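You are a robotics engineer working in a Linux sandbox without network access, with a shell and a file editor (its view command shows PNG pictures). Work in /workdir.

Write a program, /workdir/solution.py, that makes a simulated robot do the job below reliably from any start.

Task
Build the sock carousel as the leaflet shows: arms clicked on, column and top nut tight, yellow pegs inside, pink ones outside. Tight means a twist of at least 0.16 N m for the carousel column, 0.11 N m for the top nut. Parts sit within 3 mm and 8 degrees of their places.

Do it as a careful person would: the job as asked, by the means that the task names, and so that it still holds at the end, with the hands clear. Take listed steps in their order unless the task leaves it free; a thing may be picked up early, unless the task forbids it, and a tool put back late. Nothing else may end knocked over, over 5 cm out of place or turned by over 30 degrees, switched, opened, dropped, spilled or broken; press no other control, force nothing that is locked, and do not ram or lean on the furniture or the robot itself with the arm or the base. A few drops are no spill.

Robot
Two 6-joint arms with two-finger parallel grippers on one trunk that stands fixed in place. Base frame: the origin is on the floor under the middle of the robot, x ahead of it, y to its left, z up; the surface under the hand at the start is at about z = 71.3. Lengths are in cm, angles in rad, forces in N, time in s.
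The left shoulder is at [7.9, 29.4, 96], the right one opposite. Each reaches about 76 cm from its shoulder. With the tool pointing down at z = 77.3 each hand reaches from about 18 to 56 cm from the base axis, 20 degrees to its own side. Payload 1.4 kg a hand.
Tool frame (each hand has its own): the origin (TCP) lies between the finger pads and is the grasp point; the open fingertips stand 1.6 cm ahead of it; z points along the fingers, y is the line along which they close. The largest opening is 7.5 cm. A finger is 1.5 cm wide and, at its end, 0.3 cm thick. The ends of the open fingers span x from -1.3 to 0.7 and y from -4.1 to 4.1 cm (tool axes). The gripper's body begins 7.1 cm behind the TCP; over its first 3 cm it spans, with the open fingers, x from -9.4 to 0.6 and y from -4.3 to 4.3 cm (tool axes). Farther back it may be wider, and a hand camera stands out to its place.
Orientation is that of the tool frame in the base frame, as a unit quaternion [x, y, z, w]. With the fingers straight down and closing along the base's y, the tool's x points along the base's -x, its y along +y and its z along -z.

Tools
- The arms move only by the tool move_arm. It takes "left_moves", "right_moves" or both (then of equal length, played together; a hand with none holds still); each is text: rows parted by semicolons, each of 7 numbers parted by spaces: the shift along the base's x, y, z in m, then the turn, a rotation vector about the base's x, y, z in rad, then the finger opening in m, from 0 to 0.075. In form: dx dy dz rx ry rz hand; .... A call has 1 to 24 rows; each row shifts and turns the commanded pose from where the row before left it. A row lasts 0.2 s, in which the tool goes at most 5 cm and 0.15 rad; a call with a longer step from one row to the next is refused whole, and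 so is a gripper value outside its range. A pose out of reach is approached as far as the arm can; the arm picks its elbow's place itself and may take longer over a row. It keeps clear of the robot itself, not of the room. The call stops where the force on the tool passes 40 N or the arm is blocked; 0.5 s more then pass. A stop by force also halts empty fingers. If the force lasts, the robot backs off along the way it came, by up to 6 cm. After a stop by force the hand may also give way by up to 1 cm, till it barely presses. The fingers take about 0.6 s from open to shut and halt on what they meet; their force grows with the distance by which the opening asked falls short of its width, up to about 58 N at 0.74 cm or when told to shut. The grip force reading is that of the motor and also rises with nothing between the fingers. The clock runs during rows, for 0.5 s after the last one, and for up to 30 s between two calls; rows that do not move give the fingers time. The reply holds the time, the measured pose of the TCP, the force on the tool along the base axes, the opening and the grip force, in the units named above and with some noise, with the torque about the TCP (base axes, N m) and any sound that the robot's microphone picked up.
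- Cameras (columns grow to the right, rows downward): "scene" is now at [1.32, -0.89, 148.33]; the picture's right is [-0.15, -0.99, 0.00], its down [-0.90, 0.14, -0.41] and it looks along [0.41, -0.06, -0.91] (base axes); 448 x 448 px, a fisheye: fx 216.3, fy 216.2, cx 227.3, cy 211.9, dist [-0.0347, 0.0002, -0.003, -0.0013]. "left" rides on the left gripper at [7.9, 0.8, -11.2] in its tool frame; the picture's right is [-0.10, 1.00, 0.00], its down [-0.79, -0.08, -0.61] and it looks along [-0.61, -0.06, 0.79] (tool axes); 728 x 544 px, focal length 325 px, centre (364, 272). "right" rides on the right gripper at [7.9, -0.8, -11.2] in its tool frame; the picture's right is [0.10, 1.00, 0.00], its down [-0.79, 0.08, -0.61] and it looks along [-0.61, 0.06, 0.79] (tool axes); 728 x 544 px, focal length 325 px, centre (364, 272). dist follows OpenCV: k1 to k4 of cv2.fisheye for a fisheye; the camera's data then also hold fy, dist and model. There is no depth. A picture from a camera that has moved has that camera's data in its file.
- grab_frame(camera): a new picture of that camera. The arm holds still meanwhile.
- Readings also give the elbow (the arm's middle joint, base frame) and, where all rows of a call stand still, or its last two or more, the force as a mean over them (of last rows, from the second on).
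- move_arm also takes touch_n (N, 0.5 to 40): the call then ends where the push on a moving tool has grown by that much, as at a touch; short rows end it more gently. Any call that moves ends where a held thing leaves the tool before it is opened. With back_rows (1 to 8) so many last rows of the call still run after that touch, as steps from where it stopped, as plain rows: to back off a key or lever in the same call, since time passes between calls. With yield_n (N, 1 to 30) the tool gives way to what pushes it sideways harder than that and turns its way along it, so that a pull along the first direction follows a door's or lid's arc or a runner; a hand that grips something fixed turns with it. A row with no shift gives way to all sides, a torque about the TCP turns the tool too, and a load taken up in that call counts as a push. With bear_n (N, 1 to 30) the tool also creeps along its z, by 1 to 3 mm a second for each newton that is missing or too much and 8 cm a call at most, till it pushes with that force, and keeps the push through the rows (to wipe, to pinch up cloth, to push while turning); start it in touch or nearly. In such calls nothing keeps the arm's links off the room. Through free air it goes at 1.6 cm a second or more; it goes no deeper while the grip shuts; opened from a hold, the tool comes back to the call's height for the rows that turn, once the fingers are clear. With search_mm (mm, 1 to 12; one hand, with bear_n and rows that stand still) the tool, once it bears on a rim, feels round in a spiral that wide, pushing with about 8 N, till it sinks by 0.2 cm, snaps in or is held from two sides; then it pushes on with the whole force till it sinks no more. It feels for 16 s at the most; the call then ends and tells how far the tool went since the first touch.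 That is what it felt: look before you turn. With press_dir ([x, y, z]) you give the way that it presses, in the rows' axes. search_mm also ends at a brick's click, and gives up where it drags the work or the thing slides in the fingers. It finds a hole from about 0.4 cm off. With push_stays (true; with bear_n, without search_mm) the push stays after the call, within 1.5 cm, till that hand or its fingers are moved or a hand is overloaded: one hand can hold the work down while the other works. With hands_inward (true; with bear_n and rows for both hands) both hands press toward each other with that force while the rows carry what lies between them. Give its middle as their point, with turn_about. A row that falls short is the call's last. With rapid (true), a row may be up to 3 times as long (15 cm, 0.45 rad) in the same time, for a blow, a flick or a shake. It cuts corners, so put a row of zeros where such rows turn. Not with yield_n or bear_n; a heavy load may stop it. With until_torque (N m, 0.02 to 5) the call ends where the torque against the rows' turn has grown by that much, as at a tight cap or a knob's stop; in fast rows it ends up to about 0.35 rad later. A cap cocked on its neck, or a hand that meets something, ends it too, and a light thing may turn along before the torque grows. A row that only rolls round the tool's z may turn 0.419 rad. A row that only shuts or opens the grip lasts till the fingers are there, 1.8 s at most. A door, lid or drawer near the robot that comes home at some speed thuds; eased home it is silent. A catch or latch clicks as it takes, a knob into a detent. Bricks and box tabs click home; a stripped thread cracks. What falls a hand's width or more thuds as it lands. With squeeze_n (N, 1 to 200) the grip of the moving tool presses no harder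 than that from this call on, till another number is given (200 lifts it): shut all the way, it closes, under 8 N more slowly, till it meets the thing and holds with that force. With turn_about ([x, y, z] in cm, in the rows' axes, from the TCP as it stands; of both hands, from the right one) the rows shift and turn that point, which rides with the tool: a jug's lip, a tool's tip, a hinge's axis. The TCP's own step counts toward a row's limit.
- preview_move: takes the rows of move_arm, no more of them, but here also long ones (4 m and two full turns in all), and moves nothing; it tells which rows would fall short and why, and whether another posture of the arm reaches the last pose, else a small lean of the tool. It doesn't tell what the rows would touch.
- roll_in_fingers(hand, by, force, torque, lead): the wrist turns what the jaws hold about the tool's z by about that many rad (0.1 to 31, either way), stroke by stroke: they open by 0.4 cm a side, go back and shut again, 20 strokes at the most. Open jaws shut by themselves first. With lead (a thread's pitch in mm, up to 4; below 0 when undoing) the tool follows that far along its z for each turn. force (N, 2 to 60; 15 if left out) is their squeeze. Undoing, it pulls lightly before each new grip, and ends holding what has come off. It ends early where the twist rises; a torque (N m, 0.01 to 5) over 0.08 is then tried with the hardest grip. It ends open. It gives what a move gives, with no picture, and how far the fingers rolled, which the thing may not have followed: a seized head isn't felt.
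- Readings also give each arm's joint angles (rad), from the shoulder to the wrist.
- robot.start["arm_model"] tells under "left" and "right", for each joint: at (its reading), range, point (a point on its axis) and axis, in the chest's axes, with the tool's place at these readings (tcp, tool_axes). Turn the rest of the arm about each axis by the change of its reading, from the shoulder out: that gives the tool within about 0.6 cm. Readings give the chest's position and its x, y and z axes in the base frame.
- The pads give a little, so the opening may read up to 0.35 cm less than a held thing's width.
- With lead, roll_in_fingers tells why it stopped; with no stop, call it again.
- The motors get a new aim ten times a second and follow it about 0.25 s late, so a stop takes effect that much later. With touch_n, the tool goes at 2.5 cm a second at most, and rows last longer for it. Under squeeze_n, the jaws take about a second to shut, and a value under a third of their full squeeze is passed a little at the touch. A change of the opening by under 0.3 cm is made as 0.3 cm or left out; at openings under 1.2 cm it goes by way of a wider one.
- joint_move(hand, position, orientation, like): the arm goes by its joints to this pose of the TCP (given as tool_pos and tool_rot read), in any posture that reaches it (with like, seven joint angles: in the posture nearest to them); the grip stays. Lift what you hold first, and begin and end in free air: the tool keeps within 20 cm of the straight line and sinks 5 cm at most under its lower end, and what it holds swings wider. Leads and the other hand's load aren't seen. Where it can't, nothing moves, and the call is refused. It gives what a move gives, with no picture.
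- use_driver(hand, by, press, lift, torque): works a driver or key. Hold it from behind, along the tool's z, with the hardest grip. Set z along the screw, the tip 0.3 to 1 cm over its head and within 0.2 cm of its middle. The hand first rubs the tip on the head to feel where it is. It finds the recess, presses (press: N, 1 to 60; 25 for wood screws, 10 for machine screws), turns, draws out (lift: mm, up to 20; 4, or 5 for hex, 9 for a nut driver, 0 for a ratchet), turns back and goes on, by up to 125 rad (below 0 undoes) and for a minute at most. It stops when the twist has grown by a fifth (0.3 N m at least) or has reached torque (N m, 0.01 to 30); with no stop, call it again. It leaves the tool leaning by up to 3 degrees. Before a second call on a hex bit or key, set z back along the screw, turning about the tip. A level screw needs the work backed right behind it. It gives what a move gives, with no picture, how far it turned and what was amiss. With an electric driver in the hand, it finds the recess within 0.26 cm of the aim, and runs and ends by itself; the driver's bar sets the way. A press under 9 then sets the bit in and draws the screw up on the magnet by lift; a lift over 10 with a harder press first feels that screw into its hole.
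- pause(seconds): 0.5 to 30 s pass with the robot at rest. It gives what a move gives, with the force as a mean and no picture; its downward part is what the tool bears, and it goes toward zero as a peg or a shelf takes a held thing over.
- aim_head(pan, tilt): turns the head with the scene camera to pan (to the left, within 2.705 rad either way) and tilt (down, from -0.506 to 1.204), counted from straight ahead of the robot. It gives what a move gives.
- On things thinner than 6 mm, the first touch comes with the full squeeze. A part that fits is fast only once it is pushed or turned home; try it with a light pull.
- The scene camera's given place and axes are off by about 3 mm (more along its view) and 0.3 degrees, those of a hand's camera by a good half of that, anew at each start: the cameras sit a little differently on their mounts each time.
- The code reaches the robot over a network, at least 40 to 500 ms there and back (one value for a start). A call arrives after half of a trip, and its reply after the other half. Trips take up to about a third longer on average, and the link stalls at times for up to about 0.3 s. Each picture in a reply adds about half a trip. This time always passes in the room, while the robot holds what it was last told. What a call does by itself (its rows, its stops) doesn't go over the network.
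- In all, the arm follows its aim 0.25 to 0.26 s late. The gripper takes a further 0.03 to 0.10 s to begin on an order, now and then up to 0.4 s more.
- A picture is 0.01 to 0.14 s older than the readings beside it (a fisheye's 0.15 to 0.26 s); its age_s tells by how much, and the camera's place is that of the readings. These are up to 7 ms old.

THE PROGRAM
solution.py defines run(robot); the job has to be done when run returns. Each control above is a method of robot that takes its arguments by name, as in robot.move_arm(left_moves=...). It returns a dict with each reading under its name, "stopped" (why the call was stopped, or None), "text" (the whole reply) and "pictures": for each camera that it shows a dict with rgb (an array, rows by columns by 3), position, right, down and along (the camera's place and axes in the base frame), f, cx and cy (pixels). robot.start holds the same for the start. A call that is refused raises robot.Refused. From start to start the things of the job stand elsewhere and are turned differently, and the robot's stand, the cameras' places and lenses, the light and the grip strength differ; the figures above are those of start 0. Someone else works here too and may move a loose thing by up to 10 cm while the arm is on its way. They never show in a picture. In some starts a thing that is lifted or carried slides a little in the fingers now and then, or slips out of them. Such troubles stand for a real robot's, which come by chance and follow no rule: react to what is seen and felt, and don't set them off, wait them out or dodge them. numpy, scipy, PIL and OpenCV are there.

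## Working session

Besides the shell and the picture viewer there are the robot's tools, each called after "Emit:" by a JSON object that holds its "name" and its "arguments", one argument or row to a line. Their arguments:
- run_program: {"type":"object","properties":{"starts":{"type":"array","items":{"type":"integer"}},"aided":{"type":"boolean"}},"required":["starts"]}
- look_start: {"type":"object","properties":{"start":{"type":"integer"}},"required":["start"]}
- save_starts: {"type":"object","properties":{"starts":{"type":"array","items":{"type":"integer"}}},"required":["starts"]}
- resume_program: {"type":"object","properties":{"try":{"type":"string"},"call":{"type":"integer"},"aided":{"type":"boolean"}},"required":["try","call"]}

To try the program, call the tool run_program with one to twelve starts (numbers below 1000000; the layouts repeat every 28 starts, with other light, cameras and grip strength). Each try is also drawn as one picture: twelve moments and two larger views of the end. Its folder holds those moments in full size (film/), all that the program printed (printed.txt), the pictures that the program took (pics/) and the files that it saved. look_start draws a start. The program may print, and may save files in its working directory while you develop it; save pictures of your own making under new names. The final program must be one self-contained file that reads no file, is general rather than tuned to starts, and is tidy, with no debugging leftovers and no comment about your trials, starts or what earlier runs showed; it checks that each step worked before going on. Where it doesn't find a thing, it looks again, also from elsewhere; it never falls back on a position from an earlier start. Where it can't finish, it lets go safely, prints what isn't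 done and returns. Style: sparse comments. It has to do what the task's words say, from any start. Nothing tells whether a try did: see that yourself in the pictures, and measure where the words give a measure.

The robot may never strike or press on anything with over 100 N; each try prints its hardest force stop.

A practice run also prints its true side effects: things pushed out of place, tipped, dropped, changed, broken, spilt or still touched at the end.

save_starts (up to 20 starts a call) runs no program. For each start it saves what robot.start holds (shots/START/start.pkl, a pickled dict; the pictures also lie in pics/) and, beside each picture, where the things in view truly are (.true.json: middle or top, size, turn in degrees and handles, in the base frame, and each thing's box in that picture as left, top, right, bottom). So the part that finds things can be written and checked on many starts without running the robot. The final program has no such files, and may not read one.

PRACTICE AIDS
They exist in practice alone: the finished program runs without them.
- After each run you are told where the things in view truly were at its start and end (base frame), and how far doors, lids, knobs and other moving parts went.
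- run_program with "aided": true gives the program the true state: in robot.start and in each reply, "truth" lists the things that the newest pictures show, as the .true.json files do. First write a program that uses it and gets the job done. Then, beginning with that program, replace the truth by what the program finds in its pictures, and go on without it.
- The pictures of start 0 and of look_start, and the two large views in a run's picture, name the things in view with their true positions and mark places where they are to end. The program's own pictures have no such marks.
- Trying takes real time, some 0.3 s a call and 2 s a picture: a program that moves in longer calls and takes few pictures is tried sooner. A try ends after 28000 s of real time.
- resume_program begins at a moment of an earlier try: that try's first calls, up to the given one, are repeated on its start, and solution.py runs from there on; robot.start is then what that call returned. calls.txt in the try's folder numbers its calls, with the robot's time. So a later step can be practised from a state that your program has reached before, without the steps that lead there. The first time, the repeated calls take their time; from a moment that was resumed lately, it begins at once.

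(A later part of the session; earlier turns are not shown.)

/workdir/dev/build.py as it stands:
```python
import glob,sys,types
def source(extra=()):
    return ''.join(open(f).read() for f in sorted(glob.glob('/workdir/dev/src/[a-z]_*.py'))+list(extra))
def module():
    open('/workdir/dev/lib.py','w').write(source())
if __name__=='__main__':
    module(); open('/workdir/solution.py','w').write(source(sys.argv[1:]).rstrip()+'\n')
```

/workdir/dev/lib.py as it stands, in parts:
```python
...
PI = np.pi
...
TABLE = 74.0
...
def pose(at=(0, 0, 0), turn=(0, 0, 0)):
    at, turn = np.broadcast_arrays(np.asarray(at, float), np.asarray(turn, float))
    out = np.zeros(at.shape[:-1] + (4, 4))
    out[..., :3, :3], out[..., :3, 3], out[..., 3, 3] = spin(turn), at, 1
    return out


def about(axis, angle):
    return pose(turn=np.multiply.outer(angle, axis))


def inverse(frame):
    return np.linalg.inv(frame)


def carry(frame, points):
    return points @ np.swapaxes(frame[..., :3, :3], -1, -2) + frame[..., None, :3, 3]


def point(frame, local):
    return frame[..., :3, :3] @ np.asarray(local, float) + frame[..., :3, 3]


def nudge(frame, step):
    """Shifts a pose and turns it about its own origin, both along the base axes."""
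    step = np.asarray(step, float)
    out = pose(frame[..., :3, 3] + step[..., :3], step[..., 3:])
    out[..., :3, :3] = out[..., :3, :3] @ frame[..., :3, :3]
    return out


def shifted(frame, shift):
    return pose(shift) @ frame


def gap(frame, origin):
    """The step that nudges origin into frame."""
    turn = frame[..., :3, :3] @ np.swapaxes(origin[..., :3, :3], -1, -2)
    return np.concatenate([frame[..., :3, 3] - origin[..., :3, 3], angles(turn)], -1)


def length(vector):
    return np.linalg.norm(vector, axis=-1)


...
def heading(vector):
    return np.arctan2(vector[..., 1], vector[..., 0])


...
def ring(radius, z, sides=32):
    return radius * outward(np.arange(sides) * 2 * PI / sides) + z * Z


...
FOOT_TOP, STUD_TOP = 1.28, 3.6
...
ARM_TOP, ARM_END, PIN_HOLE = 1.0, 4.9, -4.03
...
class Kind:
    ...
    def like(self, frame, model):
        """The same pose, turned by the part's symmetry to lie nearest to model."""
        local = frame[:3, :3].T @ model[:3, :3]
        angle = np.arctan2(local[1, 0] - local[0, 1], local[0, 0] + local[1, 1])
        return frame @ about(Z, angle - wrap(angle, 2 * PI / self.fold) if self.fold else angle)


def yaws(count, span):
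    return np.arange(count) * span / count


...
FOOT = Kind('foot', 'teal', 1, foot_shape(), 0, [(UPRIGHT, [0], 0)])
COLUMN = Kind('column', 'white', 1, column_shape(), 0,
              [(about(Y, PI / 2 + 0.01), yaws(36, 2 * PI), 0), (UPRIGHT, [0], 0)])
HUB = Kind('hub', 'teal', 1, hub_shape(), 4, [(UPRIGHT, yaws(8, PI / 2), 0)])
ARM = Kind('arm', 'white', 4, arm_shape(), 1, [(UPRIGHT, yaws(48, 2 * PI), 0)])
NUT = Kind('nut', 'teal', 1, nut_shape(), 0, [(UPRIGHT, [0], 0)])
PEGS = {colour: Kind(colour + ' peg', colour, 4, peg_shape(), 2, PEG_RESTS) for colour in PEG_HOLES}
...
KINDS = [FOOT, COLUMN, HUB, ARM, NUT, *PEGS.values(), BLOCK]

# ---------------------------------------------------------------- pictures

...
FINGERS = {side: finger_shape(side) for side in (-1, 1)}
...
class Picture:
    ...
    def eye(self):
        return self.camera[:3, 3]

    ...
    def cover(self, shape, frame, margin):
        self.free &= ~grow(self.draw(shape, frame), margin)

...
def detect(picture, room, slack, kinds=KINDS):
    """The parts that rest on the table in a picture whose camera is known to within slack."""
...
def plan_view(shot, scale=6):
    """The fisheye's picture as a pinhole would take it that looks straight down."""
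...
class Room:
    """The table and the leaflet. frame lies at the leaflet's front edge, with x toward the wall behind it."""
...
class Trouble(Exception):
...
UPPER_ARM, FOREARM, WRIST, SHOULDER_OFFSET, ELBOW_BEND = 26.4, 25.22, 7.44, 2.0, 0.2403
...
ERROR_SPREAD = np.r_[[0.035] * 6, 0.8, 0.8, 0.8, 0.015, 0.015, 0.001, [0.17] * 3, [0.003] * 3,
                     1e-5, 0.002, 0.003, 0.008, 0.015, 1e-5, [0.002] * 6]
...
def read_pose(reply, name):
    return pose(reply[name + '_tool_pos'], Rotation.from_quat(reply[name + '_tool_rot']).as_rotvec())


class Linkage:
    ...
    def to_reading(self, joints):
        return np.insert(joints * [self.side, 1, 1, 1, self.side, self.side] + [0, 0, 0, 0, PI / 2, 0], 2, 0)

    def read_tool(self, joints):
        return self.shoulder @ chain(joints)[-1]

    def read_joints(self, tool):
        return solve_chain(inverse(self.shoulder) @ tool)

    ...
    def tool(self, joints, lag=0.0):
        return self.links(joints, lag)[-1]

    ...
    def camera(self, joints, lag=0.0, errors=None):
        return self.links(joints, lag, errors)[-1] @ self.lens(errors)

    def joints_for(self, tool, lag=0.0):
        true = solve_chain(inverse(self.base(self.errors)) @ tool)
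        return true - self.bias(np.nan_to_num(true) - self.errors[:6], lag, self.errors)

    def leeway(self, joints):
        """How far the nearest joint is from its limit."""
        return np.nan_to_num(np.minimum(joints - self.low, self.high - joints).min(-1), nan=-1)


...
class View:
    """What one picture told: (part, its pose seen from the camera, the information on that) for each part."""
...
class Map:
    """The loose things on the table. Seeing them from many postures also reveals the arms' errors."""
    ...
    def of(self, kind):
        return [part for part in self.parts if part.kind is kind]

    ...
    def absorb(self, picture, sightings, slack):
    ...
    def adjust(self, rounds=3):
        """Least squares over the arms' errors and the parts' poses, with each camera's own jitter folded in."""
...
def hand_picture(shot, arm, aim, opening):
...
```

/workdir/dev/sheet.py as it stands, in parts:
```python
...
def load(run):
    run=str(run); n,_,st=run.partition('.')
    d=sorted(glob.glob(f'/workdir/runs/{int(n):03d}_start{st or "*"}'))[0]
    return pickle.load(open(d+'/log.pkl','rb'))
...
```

View /workdir/dev/a.png

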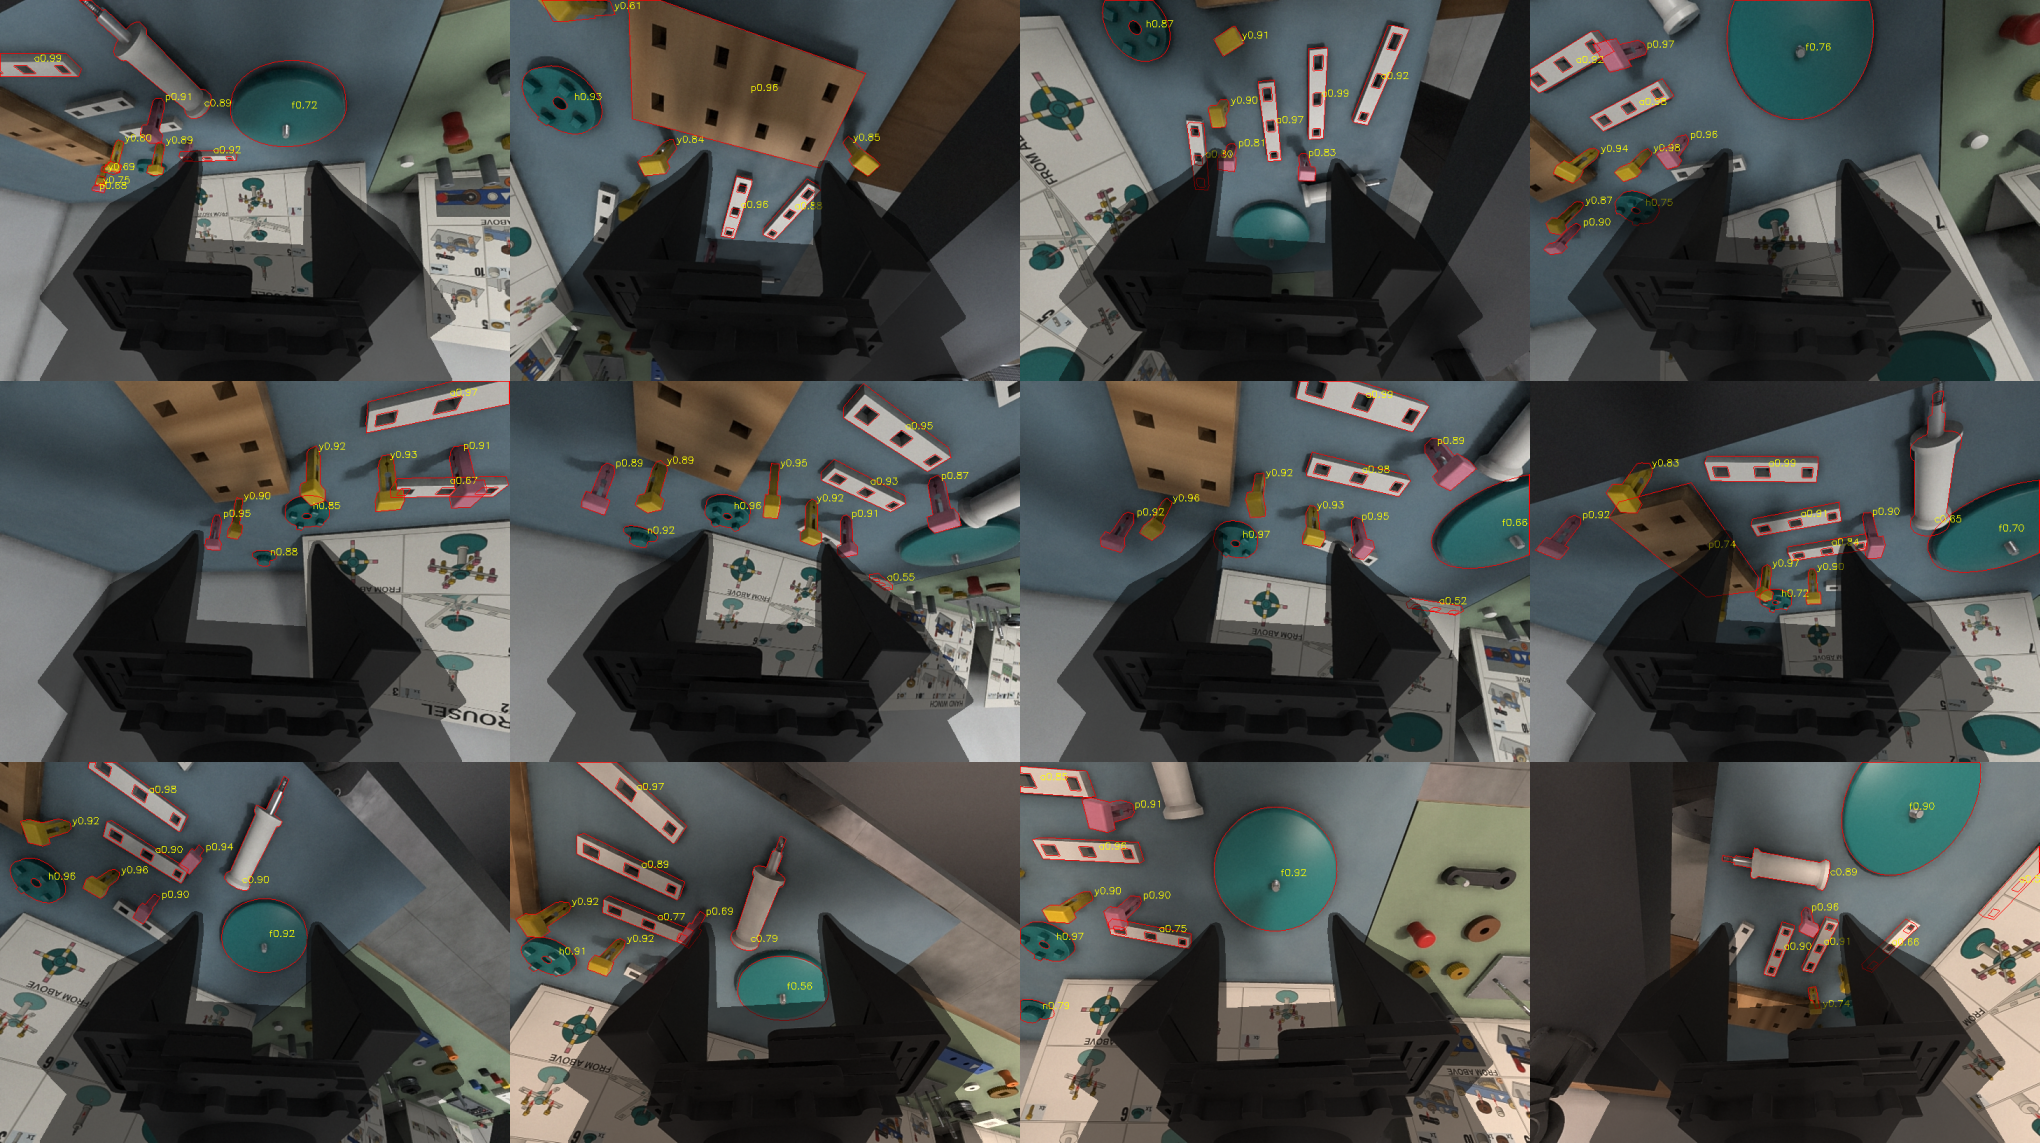

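```bash
cd /workdir/dev/src && cat > e_space.py <<'E'
# ---------------------------------------------------------------- free space

def skin(solid, sides, spacing):
    """Points over the side faces of a lofted solid."""
    levels, points = solid.reshape(-1, sides, 3), []
    for low, high in zip(levels, levels[1:]):
        for outline in np.linspace(low, high, int(np.ceil(abs(high[0, 2] - low[0, 2]) / spacing)) + 1):
            for a, b in zip(outline, np.roll(outline, -1, 0)):
                points.append(np.linspace(a, b, int(np.ceil(length(b - a) / spacing)), endpoint=False))
    points = np.vstack(points)
    return points[np.unique(np.round(points / (0.4 * spacing)), axis=0, return_index=True)[1]]


def cloud(shape, spacing):
    return np.vstack([skin(solid, (solid[:, 2] == solid[0, 2]).sum(), spacing) for solid in shape.solids])


def box_points(low, high, spacing):
    ticks = [np.linspace(a, b, int(np.ceil((b - a) / spacing)) + 1) for a, b in zip(low, high)]
    points = np.stack(np.meshgrid(*ticks), -1).reshape(-1, 3)
    return points[((points == low) | (points == high)).any(1)]


FINGER_POINTS = {side: np.vstack([skin(solid, 4, spacing) for solid, spacing in zip(finger.solids, (0.6, 0.8, 1.1, 1.6))])
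                 for side, finger in FINGERS.items()}
BODY_POINTS = np.vstack([box_points((-10.3, -5, -8.6), (0.6, 5, -5.9), 1.7),
                         box_points((7.2, -2, -13.5), (10, 2, -10.4), 1.5),
                         np.linspace((-1, 0, -13), (7, 0, -12), 6),
                         *[ring(3.2, z, 8) - 4.4 * X for z in (-11, -14, -17)]])
MOTOR_POINTS = box_points((-10.5, -3.2, -4.5), (3.2, 3.2, 2.3), 3.5)
BALL = 4 * np.array([X, -X, Y, -Y, -Z])
MARGINS = (0.1, 0.3, 0.6, 1.0, 2.0)


def hand_points(opening, load=None):
    fingers = [points + side * opening / 2 * Y for side, points in FINGER_POINTS.items()]
    return np.vstack(fingers + [BODY_POINTS] + ([] if load is None else [load]))


class Heights:
    """The height of whatever stands on each spot, widened by each of MARGINS."""
    STEP, CORNER, SIZE = 0.2, np.array([-20.0, -95.0]), (600, 900)

    def __init__(self, ground, bodies=()):
        self.top = ground.copy()
        for shape, frame in bodies:
            for solid in shape.solids:
                points = carry(frame, solid)
                cells = (points[:, :2] - self.CORNER) / self.STEP
                low = np.floor(cells.min(0)).astype(int).clip(0, np.array(self.SIZE) - 1)
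                patch = self.top[low[0]:int(cells[:, 0].max()) + 2, low[1]:int(cells[:, 1].max()) + 2]
                mask = np.zeros(patch.shape, np.uint8)
                if mask.size:
                    cv2.fillConvexPoly(mask, cv2.convexHull(np.int32((cells - low)[:, ::-1] * 16)), 1, cv2.LINE_8, 4)
                    patch[mask > 0] = np.maximum(patch[mask > 0], points[:, 2].max())
        self.layers = np.array([cv2.dilate(self.top, cv2.getStructuringElement(
            cv2.MORPH_ELLIPSE, (2 * int(margin / self.STEP + 0.1) + 1,) * 2)) for margin in MARGINS])

    @classmethod
    def ground(cls, room, arms):
        spots = np.dstack(np.meshgrid(*map(np.arange, cls.SIZE), indexing='ij')) * cls.STEP + cls.CORNER
        local = (spots - room.frame[:2, 3]) @ room.frame[:2, :2]
        deep, across = local[..., 0], local[..., 1]
        top = np.where((deep < room.low[0] - 8) | (across > room.high[1] + 2), TABLE + 5, TABLE)
        leaning = (deep > -0.2) & (across > -room.half - 0.3)
        top[leaning] = np.maximum(top[leaning], TABLE + 0.3 + np.minimum(1.45 * deep[leaning], 30))
        top[(deep > room.high[0] - 0.5) | (across < room.low[1] + 0.5)] = 250
        top[(spots[..., 0] < 15) & (np.abs(spots[..., 1]) < 42)] = 88
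        for arm in arms:
            top[length(spots - arm.shoulder[:2, 3]) < 6] = 100
        top[length(spots) < 7] = 250
        return np.float32(top)

    def clearance(self, points):
        """The largest of MARGINS by which a set of points keeps clear, or 0; over the last two axes."""
        cells = np.round((points[..., :2] - self.CORNER) / self.STEP).astype(int).clip(0, np.array(self.SIZE) - 1)
        index, best = cells[..., 0] * self.SIZE[1] + cells[..., 1], np.zeros(points.shape[:-2])
        for margin, layer in zip(MARGINS, self.layers):
            top = layer.ravel()[index]
            need = np.where(top > TABLE, margin, min(margin, 0.1))
            best[(points[..., 2] > top + need).all(-1)] = margin
        return best

    def arm_clearance(self, arm, joints, points):
        links = arm.links(np.nan_to_num(joints))
        limbs = [carry(links[3], BALL)] + [point(links[2], share * FOREARM * Z)[..., None, :] + BALL for share in (0.4, 0.7)]
        every = np.concatenate([carry(links[-1], points), carry(links[4], MOTOR_POINTS)] + limbs, -2)
        return self.clearance(every) * (arm.leeway(joints) > 0)


E
cat > f_hand.py <<'E'
# ---------------------------------------------------------------- moving a hand

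WIDE = 7.5


class Hand(Linkage):
    """One arm in motion. aim is what its joints were last told; joints is where they read."""

    def __init__(self, robot, name):
        super().__init__(name, robot.start)
        self.robot, self.told = robot, WIDE
        self.note(robot.start)
        self.aim = self.joints.copy()

    def note(self, reply):
        self.reply = reply
        self.joints = self.read_joints(read_pose(reply, self.name))
        self.width = reply[self.name + '_gripper_width']
        self.force = np.array(reply[self.name + '_wrist_force'])
        return reply

    @property
    def here(self):
        return self.tool(self.joints, self.aim - self.joints)

    def look(self):
        shot = self.robot.grab_frame(camera=self.name)['pictures'][self.name]
        picture = hand_picture(shot, self, self.aim, self.width)
        self.joints = picture.view.joints
        return picture

    def send(self, path, opening=None, **options):
        """Plays one row for each set of joints in path."""
        self.told = self.told if opening is None else min(opening, WIDE)
        for first in range(0, len(path), 24):
            batch = np.vstack([self.aim, path[first:first + 24]])
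            tools = self.read_tool(batch)
            rows = gap(tools[1:], tools[:-1]) * [0.01, 0.01, 0.01, 1, 1, 1]
            text = '; '.join(' '.join('%.6f' % value for value in (*row, self.told / 100)) for row in rows)
            self.aim = batch[-1]
            if self.note(self.robot.move_arm(**{self.name + '_moves': text}, **options))['stopped']:
                self.aim = self.joints.copy()
                break
        return self.reply

    def paced(self, start, end, pace):
        fine = np.linspace(start, end, 9)
        tools = self.read_tool(fine)
        steps = gap(tools[1:], tools[:-1])
        count = 8 * max(length(steps[:, :3]).max() / pace, length(steps[:, 3:]).max() / (0.035 * pace + 0.005))
        return np.linspace(start, end, int(count) + 2)[1:]

    def swing(self, *stops, pace=4.0, **options):
        stops = [self.aim, *stops]
        return self.send(np.vstack([self.paced(a, b, pace) for a, b in zip(stops, stops[1:])]), **options)

    def line(self, step, pace):
        """Joints that take the aim straight by a step of the true tool."""
        step = np.r_[step, np.zeros(6 - len(step))]
        count = int(max(length(step[:3]) / pace, length(step[3:]) / 0.12)) + 1
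        start = self.tool(self.joints)
        path = self.joints_for(nudge(start, np.outer(np.arange(count + 1) / count, step)))
        path = path[1:] - path[0] + self.aim
        return path[np.cumprod(self.leeway(path) > -0.02) > 0]

    def slide(self, step, pace=2.0, **options):
        return self.send(self.line(step, pace), **options)

    def stay(self, rows, opening=None, **options):
        return self.send(np.tile(self.aim, (rows, 1)), opening, **options)

    def settle(self, target, within=0.15, tries=3):
        """Makes up for sag and friction until the tool is at target."""
        goal = self.joints_for(target)
        for _ in range(tries):
            miss = gap(target, self.here)
            if np.isnan(goal).any() or length(miss[:3]) + 3 * length(miss[3:]) < within:
                break
            self.swing(np.clip(self.aim + goal - self.joints, self.low, self.high), pace=2.0)
        return gap(target, self.here)


E
cat > /workdir/dev/devrun.py <<'E'
import pickle,time,sys,io,traceback
np.set_printoptions(precision=2,suppress=True,linewidth=200)
class Logged:
    def __init__(s,robot,base=0):
        s._r=robot; s.start=robot.start; s.Refused=robot.Refused; s.log=[]; s.n=base; s.truth=robot.start.get('truth')
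    def __getattr__(s,name):
        def f(**kw):
            try: r=getattr(s._r,name)(**kw)
            except s.Refused as e:
                s.n+=1; s.log.append(dict(kind=name,kw=kw,refused=str(e),n=s.n)); raise
            s.n+=1; s.truth=r.get('truth',s.truth); d=dict(r)
            if d.get('pictures'): d['pictures']={c:dict(p,rgb=cv2.imencode('.png',p['rgb'])[1]) for c,p in d['pictures'].items()}
            s.log.append(dict(kind=name,kw=kw,r=d,n=s.n)); return r
        return f
    def save(s): pickle.dump(dict(start=s.start,log=s.log),open('log.pkl','wb'))
def _registry():
    g=globals(); reg={'kind%d'%i:k for i,k in enumerate(KINDS)}
    reg.update({'cls'+n:v for n,v in g.items() if isinstance(v,type) and v.__module__==Hand.__module__})
    return reg
def dump_state(obj,name):
    reg={id(v):k for k,v in _registry().items()}
    class P(pickle.Pickler):
        def persistent_id(s,o):
            if isinstance(o,Logged): return 'robot'
            if isinstance(o,(Picture,Heights)): return 'none'
            return reg.get(id(o))
    P(open(name,'wb')).dump(obj)
def load_state(name,robot):
    reg=_registry(); reg['robot']=robot; reg['none']=None
    class U(pickle.Unpickler):
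        def persistent_load(s,k): return reg[k]
    return U(open(name,'rb')).load()
def true_things(robot,word): return [t for t in robot.truth or [] if word in t['name']]
E
cat > g_job.py <<'E'
# ---------------------------------------------------------------- the job

def tool_pose(at, facing, tilt=0.0, roll=0.0):
    """Fingers down, leaning their tips by tilt toward the heading facing, and rolled about themselves."""
    return pose(at) @ about(Z, facing) @ about(Y, PI - tilt) @ about(Z, roll)


PARKED = np.array([-1.2, -0.15, 1.8, 1.49, 0, 0])


class Workplace:
    def __init__(self, robot):
        self.robot, self.random = robot, np.random.default_rng(1)
        self.hands = [Hand(robot, name) for name in ('left', 'right')]
        self.built = []
        for hand in self.hands:
            hand.swing(np.r_[hand.aim[0], PARKED[1:]], self.parking(hand))
        robot.aim_head(pan=-0.15, tilt=0.95)
        plan = plan_view(robot.grab_frame(camera='scene')['pictures']['scene'])
        plan.view = View(None, None, None, plan.camera)
        self.room = Room(plan)
        self.ground = Heights.ground(self.room, self.hands)
        self.map = Map(self.room, self.hands)
        self.map.absorb(plan, detect(plan, self.room, 0.3), 0.3)

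    @staticmethod
    def parking(hand):
        return PARKED * [hand.side, 1, 1, 1, 1, 1]

    def heights(self, without=(), extra=()):
        bodies = [(part.kind.shape, part.frame) for part in self.map.parts + self.built if part not in without]
        return Heights(self.ground, bodies + list(extra))

    def route(self, hand, goal, points, heights):
        """Stops on a free way to goal: straight if it can be, else over higher or drawn-in postures."""
        def clear(a, b):
            path = hand.paced(a, b, 1.5)
            need = np.full(len(path), 2.0)
            need[:4], need[-4:] = min(2.0, ends.get(id(a), 2.0)), min(2.0, ends.get(id(b), 2.0))
            return (heights.arm_clearance(hand, path, points) >= np.maximum(need, MARGINS[0])).all()

        def above(joints):
            lifted = [hand.joints_for(shifted(hand.tool(joints), rise * Z)) for rise in (4, 9, 15)]
            raised = [joints - [0, bend, 0, 0, 0, 0] for bend in (0.15, 0.35)]
            drawn = [np.r_[joints[0], lift, 1.55, 1.3, 0, joints[5]] for lift in (0.1, -0.3)]
            return [joints] + [stop for stop in lifted + raised + drawn if hand.leeway(stop) > 0.02 and clear(joints, stop)]
        start = hand.aim.copy()
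        ends = {id(joints): float(heights.arm_clearance(hand, joints[None], points)[0]) for joints in (start, goal)}
        if clear(start, goal):
            return [goal]
        pairs = [(a, b) for b in above(goal) for a in above(start)]
        for a, b in sorted(pairs, key=lambda ab: length(ab[0] - start) + length(ab[0] - ab[1]) + length(ab[1] - goal)):
            if clear(a, b):
                return [stop for stop in (a, b) if stop is not start and stop is not goal] + [goal]
        return None

    def travel(self, hand, goal, load=None, opening=None):
        for other in self.hands:
            if other is not hand and np.abs(other.aim - self.parking(other)).max() > 0.1:
                self.go(other, self.parking(other))
        self.go(hand, goal, load, opening)

    def go(self, hand, goal, load=None, opening=None):
        stops = self.route(hand, goal, hand_points(max(hand.width, opening or 0), load), self.heights())
        if stops is None:
            raise Trouble('no free way for the %s arm' % hand.name)
        if hand.swing(*stops, opening=opening)['stopped']:
            raise Trouble('the %s arm was stopped: %s' % (hand.name, hand.reply['stopped']))

    def scan(self, hand):
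        picture = hand.look()
        for part in self.built:
            picture.cover(part.kind.shape, part.frame, 6)
        known = sum(view.arm is hand and len(view.notes) > 1 for view in self.map.views)
        slack = 1.0 if known < 2 else 0.6 if known < 5 else 0.25
        sightings = detect(picture, self.room, slack)
        self.map.absorb(picture, sightings, slack)
        self.map.adjust()
        return picture, sightings

    def survey(self, hand, count):
        """Looks at the table from varied postures, chosen to show many parts and to tell the arm's errors apart."""
        spots = np.array([part.middle for part in self.map.parts])
        heights, rng, size = self.heights(), self.random, 1500
        aims = spots[rng.integers(len(spots), size=size)] + rng.normal(size=(size, 3)) * [4, 4, 0]
        tools = (tool_pose(aims, heading(aims - hand.shoulder[:3, 3]), rng.uniform(-0.15, 0.95, size))
                 @ about(X, rng.normal(0, 0.25, size)) @ about(Z, rng.uniform(-1.7, 1.7, size))
                 @ pose(np.outer(rng.uniform(11, 20, size), -Z)))
        joints = hand.joints_for(tools)
        joints = joints[(hand.leeway(joints) > 0.06) & (tools[:, 2, 3] > TABLE + 10)]
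        joints = joints[heights.arm_clearance(hand, joints - [0, -0.06, 0, 0, 0, 0], hand_points(WIDE)) >= 2]
        trials = hand.errors + np.vstack([np.zeros(len(ERROR_SPREAD)), np.diag(ERROR_SPREAD) * 1e-3])
        cameras = hand.camera(joints[:, None], 0.0, trials)
        slopes = gap(cameras[:, 1:], cameras[:, :1]) * 1e3 * [1, 1, 1, 25, 25, 25] / 0.15
        local = carry(inverse(cameras[:, 0]), spots)
        across, down = (local[..., k] / np.maximum(local[..., 2], 0.1) for k in (0, 1))
        shows = (np.abs(across) < 0.9) & (down > -0.7) & (down < -0.05) & (local[..., 2] < 33)
        slopes *= (np.minimum(shows.sum(1), 4)[:, None, None] / 4) ** 2
        known, looks, chosen = np.eye(len(ERROR_SPREAD)), np.array([part.looks for part in self.map.parts], float), []
        for _ in range(count):
            gain = np.linalg.slogdet(np.eye(6) + np.swapaxes(slopes, 1, 2) @ np.linalg.inv(known) @ slopes)[1]
            best = np.argmax(gain + shows @ (1.5 / (1 + looks) ** 2))
            known, looks = known + slopes[best] @ slopes[best].T, looks + shows[best]
            chosen.append(best)
        for step in range(count):
            best = min(chosen, key=lambda k: -shows[k].sum() if step < 2 else length(joints[k] - hand.aim))
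            chosen.remove(best)
            self.travel(hand, joints[best])
            self.scan(hand)


E
cat > /workdir/dev/x1.py <<'E'
def report(W,robot):
    for q in W.map.parts: print('  %-11s'%q.kind.name,q.middle,'%.0f'%(heading(q.frame[:3,0 if q.upright else 2])*57.3),q.upright,q.looks,'%.2f'%q.merit)
def run(robot):
    robot=Logged(robot)
    try:
        t=time.process_time()
        W=Workplace(robot)
        for h in W.hands: W.survey(h,8); print(h.name,h.errors*100,robot.n,time.process_time()-t)
        report(W,robot)
        dump_state(W,'state_%d.pkl'%robot.n)
        import os; print(os.getcwd(),os.path.exists('/workdir/dev/lib.py'),os.listdir('..')[:10])
        h=W.hands[1]
        q=h.joints_for(tool_pose((38,-10,92),0.5))
        for k in range(2):
            qq=q+k*0.1
            T=h.read_tool(qq)
            r=robot.joint_move(hand=h.name,position=list(T[:3,3]),orientation=list(Rotation.from_matrix(T[:3,:3]).as_quat()),like=list(h.to_reading(qq))); h.note(r); h.aim=qq
            print(r['text'][:300],'\n',(h.joints-h.aim)*100)
            h.stay(1); print((h.joints-h.aim)*100,h.reply['time_s'])
            h.slide([0,0,3]); print((h.joints-h.aim)*100,h.reply['time_s'])
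            h.slide([0,0,-3]); print((h.joints-h.aim)*100,h.reply['time_s'])
    except Exception: traceback.print_exc(file=sys.stdout)
    robot.save()
E
cd /workdir && python3 dev/build.py dev/devrun.py dev/x1.py && python3 -c "import solution"
```

```text
(no output)
```

Emit:
{"name": "run_program", "arguments": {
  "starts": [1],
  "aided": true
}}

```text
start 1: the program ran to its end; ended at 96 s after 47 calls; force stops 0; side effects: none; picture: runs/010_start1/film.png
truly, at the start (base frame, cm): weighted carousel foot middle [37.8, 6.1, 75.8], turned -91.0 degrees; carousel hub middle [48.3, -24.1, 75.1], turned -125.0 degrees; carousel arm middle [23.7, -17.2, 74.5], turned -106.0 degrees; carousel arm middle [30.4, -15.8, 74.5], turned -90.0 degrees; carousel arm middle [36.0, -13.1, 74.5], turned -89.0 degrees; carousel arm middle [46.2, -9.7, 74.5], turned -100.0 degrees; yellow sock peg middle [44.6, -32.5, 76.6], turned 139.0 degrees; yellow sock peg middle [20.9, -27.7, 76.6], turned 162.0 degrees; yellow sock peg middle [41.3, -15.9, 76.6], turned 88.0 degrees; yellow sock peg middle [38.8, -22.3, 76.6], turned 23.0 degrees; pink sock peg middle [32.1, -8.1, 76.6], turned 170.0 degrees; pink sock peg middle [41.5, -10.3, 76.6], turned 174.0 degrees; pink sock peg middle [47.9, -37.4, 76.6], turned -103.0 degrees; carousel column middle [26.3, -3.3, 75.6], turned -171.0 degrees; top nut middle [63.9, -34.8, 75.0], turned -179.0 degrees; peg block middle [32.5, -29.5, 75.2], turned -90.0 degrees
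truly, at the end (base frame, cm): weighted carousel foot middle [37.8, 6.1, 75.8], turned -91.0 degrees; carousel hub middle [48.3, -24.1, 75.1], turned -125.0 degrees; carousel arm middle [23.7, -17.2, 74.5], turned -106.0 degrees; carousel arm middle [30.4, -15.8, 74.5], turned -90.0 degrees; carousel arm middle [36.0, -13.1, 74.5], turned -89.0 degrees; carousel arm middle [46.2, -9.7, 74.5], turned -100.0 degrees; yellow sock peg middle [44.6, -32.5, 76.6], turned 139.0 degrees; yellow sock peg middle [20.9, -27.7, 76.6], turned 162.0 degrees; yellow sock peg middle [38.8, -22.3, 76.6], turned 23.0 degrees; pink sock peg middle [32.1, -8.1, 76.6], turned 170.0 degrees; pink sock peg middle [24.1, -41.3, 76.6], turned -158.0 degrees; pink sock peg middle [41.5, -10.3, 76.6], turned 174.0 degrees; pink sock peg middle [47.9, -37.4, 76.6], turned -103.0 degrees; carousel column middle [26.3, -3.3, 75.6], turned -171.0 degrees; top nut middle [63.9, -34.8, 75.0], turned -179.0 degrees; peg block middle [32.5, -29.5, 75.2], turned -90.0 degrees
3
  -0.13  -0.14] 21 9.570725678
right [ 0.62 -0.02 -0.62  0.55  2.77 -0.61 27.18 15.91 -8.42 -0.18 -0.7   0.   -4.81 -4.13 12.6   0.17 -0.12 -0.07  0.    0.05  0.06  0.72  0.66  0.   -0.26  0.05  0.09 -0.22 -0.1  -0.14] 39 16.338865009
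  nut         [ 64.31 -34.93  75.  ] -4 True 8 0.86
  hub         [ 48.59 -24.13  75.06] 55 True 11 0.96
  foot        [38.13  6.11 75.8 ] -1 True 4 0.98
  column      [26.68 -3.27 75.67] -172 False 5 0.89
  arm         [ 30.67 -15.82  74.51] -90 True 6 0.97
  arm         [ 23.98 -17.16  74.51] -106 True 5 0.95
  yellow peg  [ 41.58 -15.96  76.64] 88 True 11 0.97
  pink peg    [32.36 -8.12 76.64] -9 True 9 0.91
  pink peg    [ 24.37 -41.21  76.66] 25 True 6 0.94
  peg block   [ 32.78 -29.47  75.2 ] 90 True 4 0.66
  arm         [46.52 -9.73 74.51] -101 True 7 0.99
  arm         [ 74.66 -54.13  74.5 ] -91 True 1 0.33
  yellow peg  [ 39.03 -22.32  76.64] 23 True 9 0.95
  pink peg    [ 48.21 -37.52  76.65] 78 True 7 0.98
  pink peg    [ 48.2  -37.5   76.65] 78 True 3 0.88
  yellow peg  [ 21.13 -27.71  76.65] 163 True 3 0.91
  arm         [56.87 -4.97 74.5 ] -87 True 1 0.37
  yellow peg  [ 44.82 -32.51  76.65] 138 True 5 0.91
  arm         [ 36.33 -13.13  74.5 ] -90 True 2 0.89
  yellow peg  [ 39.94 -24.2   74.58] -64 False 1 0.31
  peg block   [ 35.32 -29.46  75.2 ] 90 True 2 0.58
  pink peg    [ 41.86 -10.33  76.65] 149 True 1 0.67
/workdir/runs/010_start1 True ['007_start1', '009_start13', '005_start9', '006_start9', '007_start17', '007_start10', '009_start0', '009_start5', '009_start19', '009_start15']
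time_s: 88.8
left_tool_pos: [12.91, 47.27, 101.63]
left_tool_rot: [-0.561, 0.828, -0.006, -0.002]
left_wrist_force: [0.0, 0.6, -0.9]
left_torque: [0.04, -0.07, -0.03]
left_gripper_width: 7.5
left_grip_force: 0.0
left_joint angles: [-1.196, -0.141, 0.0, 1.815, 1.48, 1.562, -0.005]
left_elbow: [5.41,  
 [ 0.32 -2.27  2.86 -3.88 -2.39 -4.08]
[ 0.3  -1.97  1.55 -0.69 -1.15 -1.45] 89.6
[ 0.34 -1.63  1.3  -2.05 -1.18 -1.19] 90.7
[ 0.36 -1.82 -1.42  2.12 -1.15 -1.2 ] 91.7
time_s: 92.6
left_tool_pos: [12.91, 47.26, 101.63]
left_tool_rot: [-0.561, 0.828, -0.006, -0.002]
left_wrist_force: [1.0, -0.2, -2.0]
left_torque: [0.02, -0.03, -0.02]
left_gripper_width: 7.5
left_grip_force: 0.0
left_joint angles: [-1.196, -0.141, 0.0, 1.815, 1.48, 1.562, -0.005]
left_elbow: [5.41, 
 [-0.09 -0.43 -0.86 -1.7  -2.74 -2.43]
[ 0.08 -0.48 -0.75 -0.85 -1.3  -1.45] 93.5
[ 0.04  2.1   1.55 -2.18 -1.23 -1.34] 94.5
[ 0.01 -0.98 -1.15  1.85 -1.17 -1.31] 95.5
```

```bash
cd /workdir/dev/src && python3 - <<'E'
s=open('e_space.py').read()
s=s.replace("""box_points((7.2, -2, -13.5), (10, 2, -10.4), 1.5),""","""carry(pose([8.6, 0, -12], -0.66 * Y), box_points((-1.25, -2.1, -1.25), (1.25, 2.1, 1.25), 1.4)),""")
s+='''# ---------------------------------------------------------------- ways to hold a part

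@dataclass
class Grips:
    """Tool poses in a part's frame, with the width held and the lean away from straight above."""
    frames: np.ndarray
    widths: np.ndarray
    leans: np.ndarray
    costs: np.ndarray

    def __getitem__(self, index):
        return Grips(self.frames[index], self.widths[index], self.leans[index], self.costs[index])

    def __add__(self, other):
        return Grips(*map(np.concatenate, zip(vars(self).values(), vars(other).values())))


def pinches(place, width, turns, leans, floor=-9.0, pad=(-0.2, 0, 0.7), cost=0.0):
    """Grips that put a spot of the pads on place; the fingertips stay above floor."""
    turns, leans = (grid.ravel() for grid in np.meshgrid(turns, np.radians(leans)))
    frames = pose(place) @ about(Z, turns) @ about(Y, PI - leans) @ pose(-np.array(pad))
    lowest = carry(frames, FINGERS[1].solids[0])[..., 2].min(1)
    frames[:, 2, 3] += np.maximum(0, floor - lowest)
    return Grips(frames, np.full(len(leans), width), leans, np.full(len(leans), cost))


AROUND, ACROSS = yaws(36, 2 * PI), np.array([0, PI])
FLAT_LEANS = [-30, -15, 0, 10, 20, 30, 40, 46, 52, 57]
STEEP_LEANS = [-90, -75, -60, -50, -40, -30, -15, 0, 10, 20, 30, 40, 50, 60, 68, 75, 90]
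GRIPS = {COLUMN: pinches((0, 0, 5.5), 2.64, AROUND, [lean for lean in STEEP_LEANS if abs(lean) > 25], pad=(-0.6, 0, 0.2)),
         HUB: pinches((0, 0, 0.5), 5.8, AROUND, FLAT_LEANS, 0.2),
         NUT: pinches((0, 0, 1.0), 2.6, AROUND, FLAT_LEANS, 0.5),
         ARM: pinches((PIN_HOLE + 0.2, 0, 0.5), 1.8, ACROSS, FLAT_LEANS, 0.2),
         **{kind: pinches((0, 0, 4.7), 1.38, ACROSS, STEEP_LEANS) for kind in PEGS.values()}}
COLUMN_GRIPS = pinches((0, 0, 7.0), 2.64, AROUND, [0], pad=(0, 0, 0.8))


'''
open('e_space.py','w').write(s)
s=open('g_job.py').read()
s+='''    def rate(self, hand, tools, ways, widths, heights, spare):
        """Cost of each tool pose for a hand that comes in backward along ways; inf where it cannot."""
        costs, shape = np.full(len(tools), np.inf), (len(tools), 3)
        path = shifted(tools[:, None], np.broadcast_to(ways, shape)[:, None] * np.array([0, 0.2, 0.45, 0.7, 1])[:, None])
        joints = hand.joints_for(path)
        leeway = hand.leeway(joints).min(1)
        for width in np.unique(widths):
            index = np.flatnonzero((leeway > 0.02) & (widths == width))
            room = heights.arm_clearance(hand, joints[index], hand_points(min(width + spare, WIDE))).min(1)
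            costs[index] = np.where(room > 0, 0.3 / (room + 0.05) + 0.03 / leeway[index], np.inf)
        return costs


'''
s=s.replace("            self.scan(hand)\n\n\n    def rate","            self.scan(hand)\n\n    def rate")
open('g_job.py','w').write(s)
E
cat > /workdir/dev/xlib.py <<'E'
def say(h,tag,robot=None,word=None):
    r=h.reply; t=r['text']; extra=[l for l in t.split('\n') if not l.startswith(('left','right','time','chest','head'))]
    print('[%d] %s t=%.1f tcp'%(h.robot.n,tag,r['time_s']),h.here[:3,3],'lag',(h.joints-h.aim)*100,'w %.2f F'%h.width,h.force,'T',r[h.name+'_torque'],'|',r['stopped'],' '.join(extra)[:330])
    if word:
        for x in true_things(h.robot,word): print('      ',x['name'],x['centre'],x['yaw'],x['tilt'],x['foot_top_z'])
def clean(W):
    keep=[]
    for k in KINDS: keep+=sorted(W.map.of(k),key=lambda p:-p.merit)
    out=[]
    for p in keep:
        if p.merit>0.6 and all(length(p.middle-o.middle)>2 for o in out): out.append(p)
    W.map.parts=out
def grab(W,h,part,G,width,spare=1.6):
    tool=part.frame@G
    W.travel(h,h.joints_for(tool@pose(-6*Z)),opening=min(7.5,width+spare)); h.settle(tool@pose(-6*Z),0.4,1)
    pic,S=W.scan(h)
    s=min([s for s in S if s.kind is part.kind],key=lambda s:length(s.frame[:3,3]-part.frame[:3,3]),default=None)
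    fr=part.kind.like(s.frame,part.frame) if s else part.frame
    print('sight',s and s.score,gap(fr,part.frame)); tool=fr@G
    h.slide(gap(tool@pose(-2*Z),h.here)); print(h.settle(tool@pose(-2*Z),0.2,2))
    h.slide(gap(tool,h.here),1.0); print(h.settle(tool,0.15,2)); say(h,'at')
    h.stay(1,0); say(h,'shut')
    held=inverse(h.here)@fr
    W.map.parts=[p for p in W.map.parts if length(p.middle-part.middle)>1.5]
    h.slide([0,0,5]); say(h,'lift',word=part.kind.name.split()[-1] if part.kind in(COLUMN,HUB,NUT) else None)
    return held
def best_plan(W,part,grips,goals,hands=None,rise=4):
    H=W.heights(without=[part]); best=(np.inf,)
    for h in hands or W.hands:
        tools=part.frame@grips.frames
        c1=W.rate(h,tools,-6*tools[:,:3,2],grips.widths,H,1.6)+grips.costs+np.abs(grips.leans)
        for goal in goals:
            i=np.flatnonzero(np.isfinite(c1))
            if not len(i): break
            c=c1[i]+W.rate(h,goal@grips.frames[i],rise*Z,grips.widths[i],H,0.6)
            if c.min()<best[0]: best=(c.min(),h,grips[i[c.argmin()]],goal)
    print('plan',best[0],*((best[1].name,best[2].leans,best[1].joints_for(best[3]@best[2].frames)) if len(best)>1 else ()))
    return best[1:]
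def boot(robot,path):
    import re
    robot=Logged(robot,int(re.findall(r'(\d+)\.pkl',path)[0])); W=load_state(path,robot); return robot,W
E
cat > /workdir/dev/x2.py <<'E'
def run(robot):
    robot,W=boot(robot,'/workdir/runs/010_start1/state_39.pkl')
    try:
        clean(W); col=W.map.of(COLUMN)[0]; foot=W.map.of(FOOT)[0]
        goals=[pose((26,8-14,TABLE),a*Z) for a in yaws(24,2*PI)]
        h,g,goal=best_plan(W,col,GRIPS[COLUMN],goals)
        held=grab(W,h,col,g.frames,g.widths); h.look()
        tool=goal@inverse(held)
        W.travel(h,h.joints_for(shifted(tool,3*Z))); h.settle(shifted(tool,3*Z)); h.look(); say(h,'over',word='column')
        h.slide([0,0,-4],1.0,touch_n=4); say(h,'touch',word='column')
        h.stay(2); say(h,'stay',word='column')
        h.stay(1,5); say(h,'open',word='column')
        h.slide(-7*h.here[:3,2]); pic,S=W.scan(h); say(h,'back',word='column')
        col=W.map.of(COLUMN)[-1]; print(col.frame)
        top=shifted(foot.frame,STUD_TOP*Z)
        h,g,goal=best_plan(W,col,COLUMN_GRIPS,[top@about(Z,a) for a in yaws(12,2*PI)],hands=W.hands[:1])
        tool=col.frame@g.frames
        W.travel(h,h.joints_for(shifted(tool,8*Z)),opening=5)
        held=grab(W,h,col,g.frames,g.widths,2.4); h.look()
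        tool=goal@inverse(held)
        W.travel(h,h.joints_for(shifted(tool,4*Z))); h.slide([0,0,-3.4]); print(h.settle(shifted(tool,.5*Z))); h.look(); say(h,'over',word='carousel ')
        W.held=held; dump_state(W,'state_%d.pkl'%robot.n)
        h.stay(4,bear_n=8,search_mm=4); say(h,'search',word='column'); h.look()
        for k in range(3):
            h.note(robot.roll_in_fingers(hand=h.name,by=12,force=20,torque=0.2,lead=1.5)); say(h,'roll',word='column'); say(h,'',word='foot'); h.look()
    except Exception: traceback.print_exc(file=sys.stdout)
    robot.save()
E
cd /workdir && python3 dev/build.py dev/devrun.py dev/xlib.py dev/x2.py && python3 -c "import solution"
```

```text
(no output)
```

Emit:
{"name": "resume_program", "arguments": {
  "try": "010_start1",
  "call": 39,
  "aided": true
}}

```text
start 1: the program ran to its end; ended at 86 s after 0 calls; force stops 0; side effects: none; picture: runs/011_start1/film.png
truly, at the start (base frame, cm): weighted carousel foot middle [37.8, 6.1, 75.8], turned -91.0 degrees; carousel hub middle [48.3, -24.1, 75.1], turned -125.0 degrees; carousel arm middle [23.7, -17.2, 74.5], turned -106.0 degrees; carousel arm middle [30.4, -15.8, 74.5], turned -90.0 degrees; carousel arm middle [36.0, -13.1, 74.5], turned -89.0 degrees; carousel arm middle [46.2, -9.7, 74.5], turned -100.0 degrees; yellow sock peg middle [44.6, -32.5, 76.6], turned 139.0 degrees; yellow sock peg middle [20.9, -27.7, 76.6], turned 162.0 degrees; yellow sock peg middle [41.3, -15.9, 76.6], turned 88.0 degrees; yellow sock peg middle [38.8, -22.3, 76.6], turned 23.0 degrees; pink sock peg middle [32.1, -8.1, 76.6], turned 170.0 degrees; pink sock peg middle [41.5, -10.3, 76.6], turned 174.0 degrees; pink sock peg middle [47.9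, -37.4, 76.6], turned -103.0 degrees; carousel column middle [26.3, -3.3, 75.6], turned -171.0 degrees; top nut middle [63.9, -34.8, 75.0], turned -179.0 degrees; peg block middle [32.5, -29.5, 75.2], turned -90.0 degrees
truly, at the end (base frame, cm): weighted carousel foot middle [37.8, 6.1, 75.8], turned -91.0 degrees; carousel hub middle [48.3, -24.1, 75.1], turned -125.0 degrees; carousel arm middle [23.7, -17.2, 74.5], turned -106.0 degrees; carousel arm middle [30.4, -15.8, 74.5], turned -90.0 degrees; carousel arm middle [36.0, -13.1, 74.5], turned -89.0 degrees; carousel arm middle [46.2, -9.7, 74.5], turned -100.0 degrees; yellow sock peg middle [44.6, -32.5, 76.6], turned 139.0 degrees; yellow sock peg middle [20.9, -27.7, 76.6], turned 162.0 degrees; yellow sock peg middle [41.3, -15.9, 76.6], turned 88.0 degrees; yellow sock peg middle [38.8, -22.3, 76.6], turned 23.0 degrees; pink sock peg middle [32.1, -8.1, 76.6], turned 170.0 degrees; pink sock peg middle [24.1, -41.3, 76.6], turned -158.0 degrees; pink sock peg middle [41.5, -10.3, 76.6], turned 174.0 degrees; pink sock peg middle [47.9, -37.4, 76.6], turned -103.0 degrees; carousel column middle [26.3, -3.3, 75.6], turned -171.0 degrees; top nut middle [63.9, -34.8, 75.0], turned -179.0 degrees
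plan inf
Traceback (most recent call last):
  File "solution.py", line 1285, in run
    h,g,goal=best_plan(W,col,GRIPS[COLUMN],goals)
    ^^^^^^^^
ValueError: not enough values to unpack (expected 3, got 0)
```

```bash
cd /workdir && cat runs/011*/printed.txt | cut -c1-520
```

```text
plan inf
Traceback (most recent call last):
  File "solution.py", line 1285, in run
    h,g,goal=best_plan(W,col,GRIPS[COLUMN],goals)
    ^^^^^^^^
ValueError: not enough values to unpack (expected 3, got 0)
```

```bash
cd /workdir && cat > /tmp/d.py <<'E'
import sys; sys.path.insert(0,'/workdir')
from solution import *
W=load_state('/workdir/runs/010_start1/state_39.pkl',None); clean(W)
col=W.map.of(COLUMN)[0]; print(col.frame); grips=GRIPS[COLUMN]; H=W.heights(without=[col])
for h in W.hands:
    t=time.time(); tools=col.frame@grips.frames
    c1=W.rate(h,tools,-6*tools[:,:3,2],grips.widths,H,1.6); print(time.time()-t)
    for i in np.flatnonzero((np.abs(tools[:,2,1])<0.05)&(tools[:,2,2]<-0.3)):
        q=h.joints_for(tools[i]); P=carry(tools[i],hand_points(4.2)); bad=[p for p in P if H.clearance(p[None])==0]
        print(h.name,np.degrees(grips.leans[i]),c1[i],q,h.leeway(q),len(bad),bad[:1])
E
python3 /tmp/d.py
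```

```text
[[ 0.01  0.15 -0.99 32.56]
 [ 0.   -0.99 -0.15 -2.41]
 [-1.    0.   -0.01 75.72]
 [ 0.    0.    0.    1.  ]]
0.06923580169677734
left -90.0 0.9057608026914584 [-0.91  0.78  1.64  0.74  0.01 -1.08] 0.7972131251985596 0 []
left -75.0 inf [-1.01  0.69  1.8   0.57 -0.23 -1.17] 0.8901707813062971 23 [array([26.84, -5.68, 74.05])]
left -59.99999999999999 inf [-1.12  0.65  1.91  0.43 -0.49 -1.25] 0.8111812671378293 45 [array([27.28, -5.61, 73.94])]
left -50.0 inf [-1.2   0.66  1.96  0.35 -0.67 -1.3 ] 0.7614600413646067 48 [array([27.58, -5.57, 73.93])]
left -40.0 inf [-1.26  0.69  1.99  0.29 -0.85 -1.35] 0.6860584806155804 51 [array([27.88, -5.52, 73.97])]
left -29.999999999999996 inf [-1.32  0.75  1.99  0.25 -1.03 -1.4 ] 0.5041083205299912 55 [array([28.17, -5.48, 74.07])]
left 29.999999999999996 inf [-1.43  0.98  1.89  0.3  -1.04  1.53] 0.494792634112625 149 [array([23.08, -0.37, 73.8 ])]
left 40.0 inf [-1.4   0.89  1.93  0.31 -0.87  1.59] 0.47133330779650473 85 [array([19.64,  0.44, 73.95])]
left 50.0 inf [-1.35  0.8   1.95  0.34 -0.69  1.64] 0.41873086060535525 39 [array([14.1 , -0.38, 75.81])]
left 59.99999999999999 inf [-1.3   0.74  1.96  0.39 -0.51  1.7 ] 0.36440441898310527 16 [array([14.31, -0.34, 77.97])]
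left 68.0 inf [-1.25  0.7   1.94  0.45 -0.37  1.74] 0.3185219842599549 5 [array([14.74, -0.28, 79.65])]
left 75.0 inf [-1.2   0.68  1.91  0.5  -0.25  1.78] 0.2759156416869655 1 [array([14.82,  0.04, 81.56])]
left 90.0 0.4599677700305742 [-1.09  0.69  1.82  0.65  0.01  1.89] 0.17411613020540684 0 []
0.033919334411621094
right -90.0 0.8966866937920773 [ 0.83  0.65  1.91  0.58 -0.03  0.7 ] 0.9577466463208254 0 []
right -75.0 inf [0.92 0.51 2.14 0.29 0.15 0.77] 0.9132318775602317 23 [array([26.84, -5.68, 74.05])]
right -59.99999999999999 inf [ 1.02  0.44  2.34 -0.    0.37  0.82] 0.7158984981242815 45 [array([27.28, -5.61, 73.94])]
right -50.0 inf [ 1.1   0.44  2.45 -0.21  0.53  0.83] 0.6061009264960497 48 [array([27.58, -5.57, 73.93])]
right -40.0 inf [ 1.17  0.49  2.54 -0.44  0.69  0.83] 0.5165827847126856 51 [array([27.88, -5.52, 73.97])]
right -29.999999999999996 inf [ 1.25  0.59  2.6  -0.72  0.86  0.79] 0.45061095726427824 55 [array([28.17, -5.48, 74.07])]
right 29.999999999999996 inf [ 1.38  0.9   2.55 -0.83  0.94 -2.16] -0.10153078490941425 149 [array([23.08, -0.37, 73.8 ])]
right 40.0 inf [ 1.34  0.74  2.56 -0.57  0.77 -2.11] -0.04806712528851209 85 [array([19.64,  0.44, 73.95])]
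right 50.0 inf [ 1.28  0.61  2.53 -0.35  0.6  -2.1 ] -0.042372863326407106 39 [array([14.1 , -0.38, 75.81])]
right 59.99999999999999 inf [ 1.21  0.52  2.48 -0.14  0.43 -2.12] -0.06489683967948867 16 [array([14.31, -0.34, 77.97])]
right 68.0 inf [ 1.15  0.48  2.42  0.02  0.3  -2.16] -0.09668756162041481 5 [array([14.74, -0.28, 79.65])]
right 75.0 inf [ 1.1   0.46  2.36  0.16  0.19 -2.19] -0.1321674779006945 1 [array([14.82,  0.04, 81.56])]
right 90.0 inf [ 0.99  0.5   2.18  0.45 -0.03 -2.29] -0.22718664841886538 0 []
```

```bash
cd /workdir && sed -i 's/if abs(lean) > 25\], pad=(-0.6, 0, 0.2))/if abs(lean) > 25], pad=(-0.4, 0, 0.6))/' dev/src/e_space.py && python3 dev/build.py dev/devrun.py dev/xlib.py dev/x2.py && cat >> /tmp/d.py <<'E'
goals=[pose((26,8-14,TABLE),a*Z) for a in yaws(24,2*PI)]
best_plan(W,col,GRIPS[COLUMN],goals)
goals=[pose((x,y,TABLE),a*Z) for a in yaws(24,2*PI) for x,y in ((26,-3),(49,0))]
best_plan(W,col,GRIPS[COLUMN],goals)
E
python3 /tmp/d.py | grep -v "inf \["
```

```text
[[ 0.01  0.15 -0.99 32.56]
 [ 0.   -0.99 -0.15 -2.41]
 [-1.    0.   -0.01 75.72]
 [ 0.    0.    0.    1.  ]]
0.07251691818237305
left -90.0 0.906991255254832 [-0.91  0.78  1.64  0.75  0.01 -1.08] 0.783096724124417 0 []
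left 90.0 0.4552093357915631 [-1.09  0.67  1.82  0.66  0.01  1.88] 0.17895495967957276 0 []
0.038773536682128906
right -90.0 0.897583463373596 [ 0.83  0.64  1.9   0.59 -0.03  0.69] 0.9413566445959508 0 []
plan inf
plan inf
```

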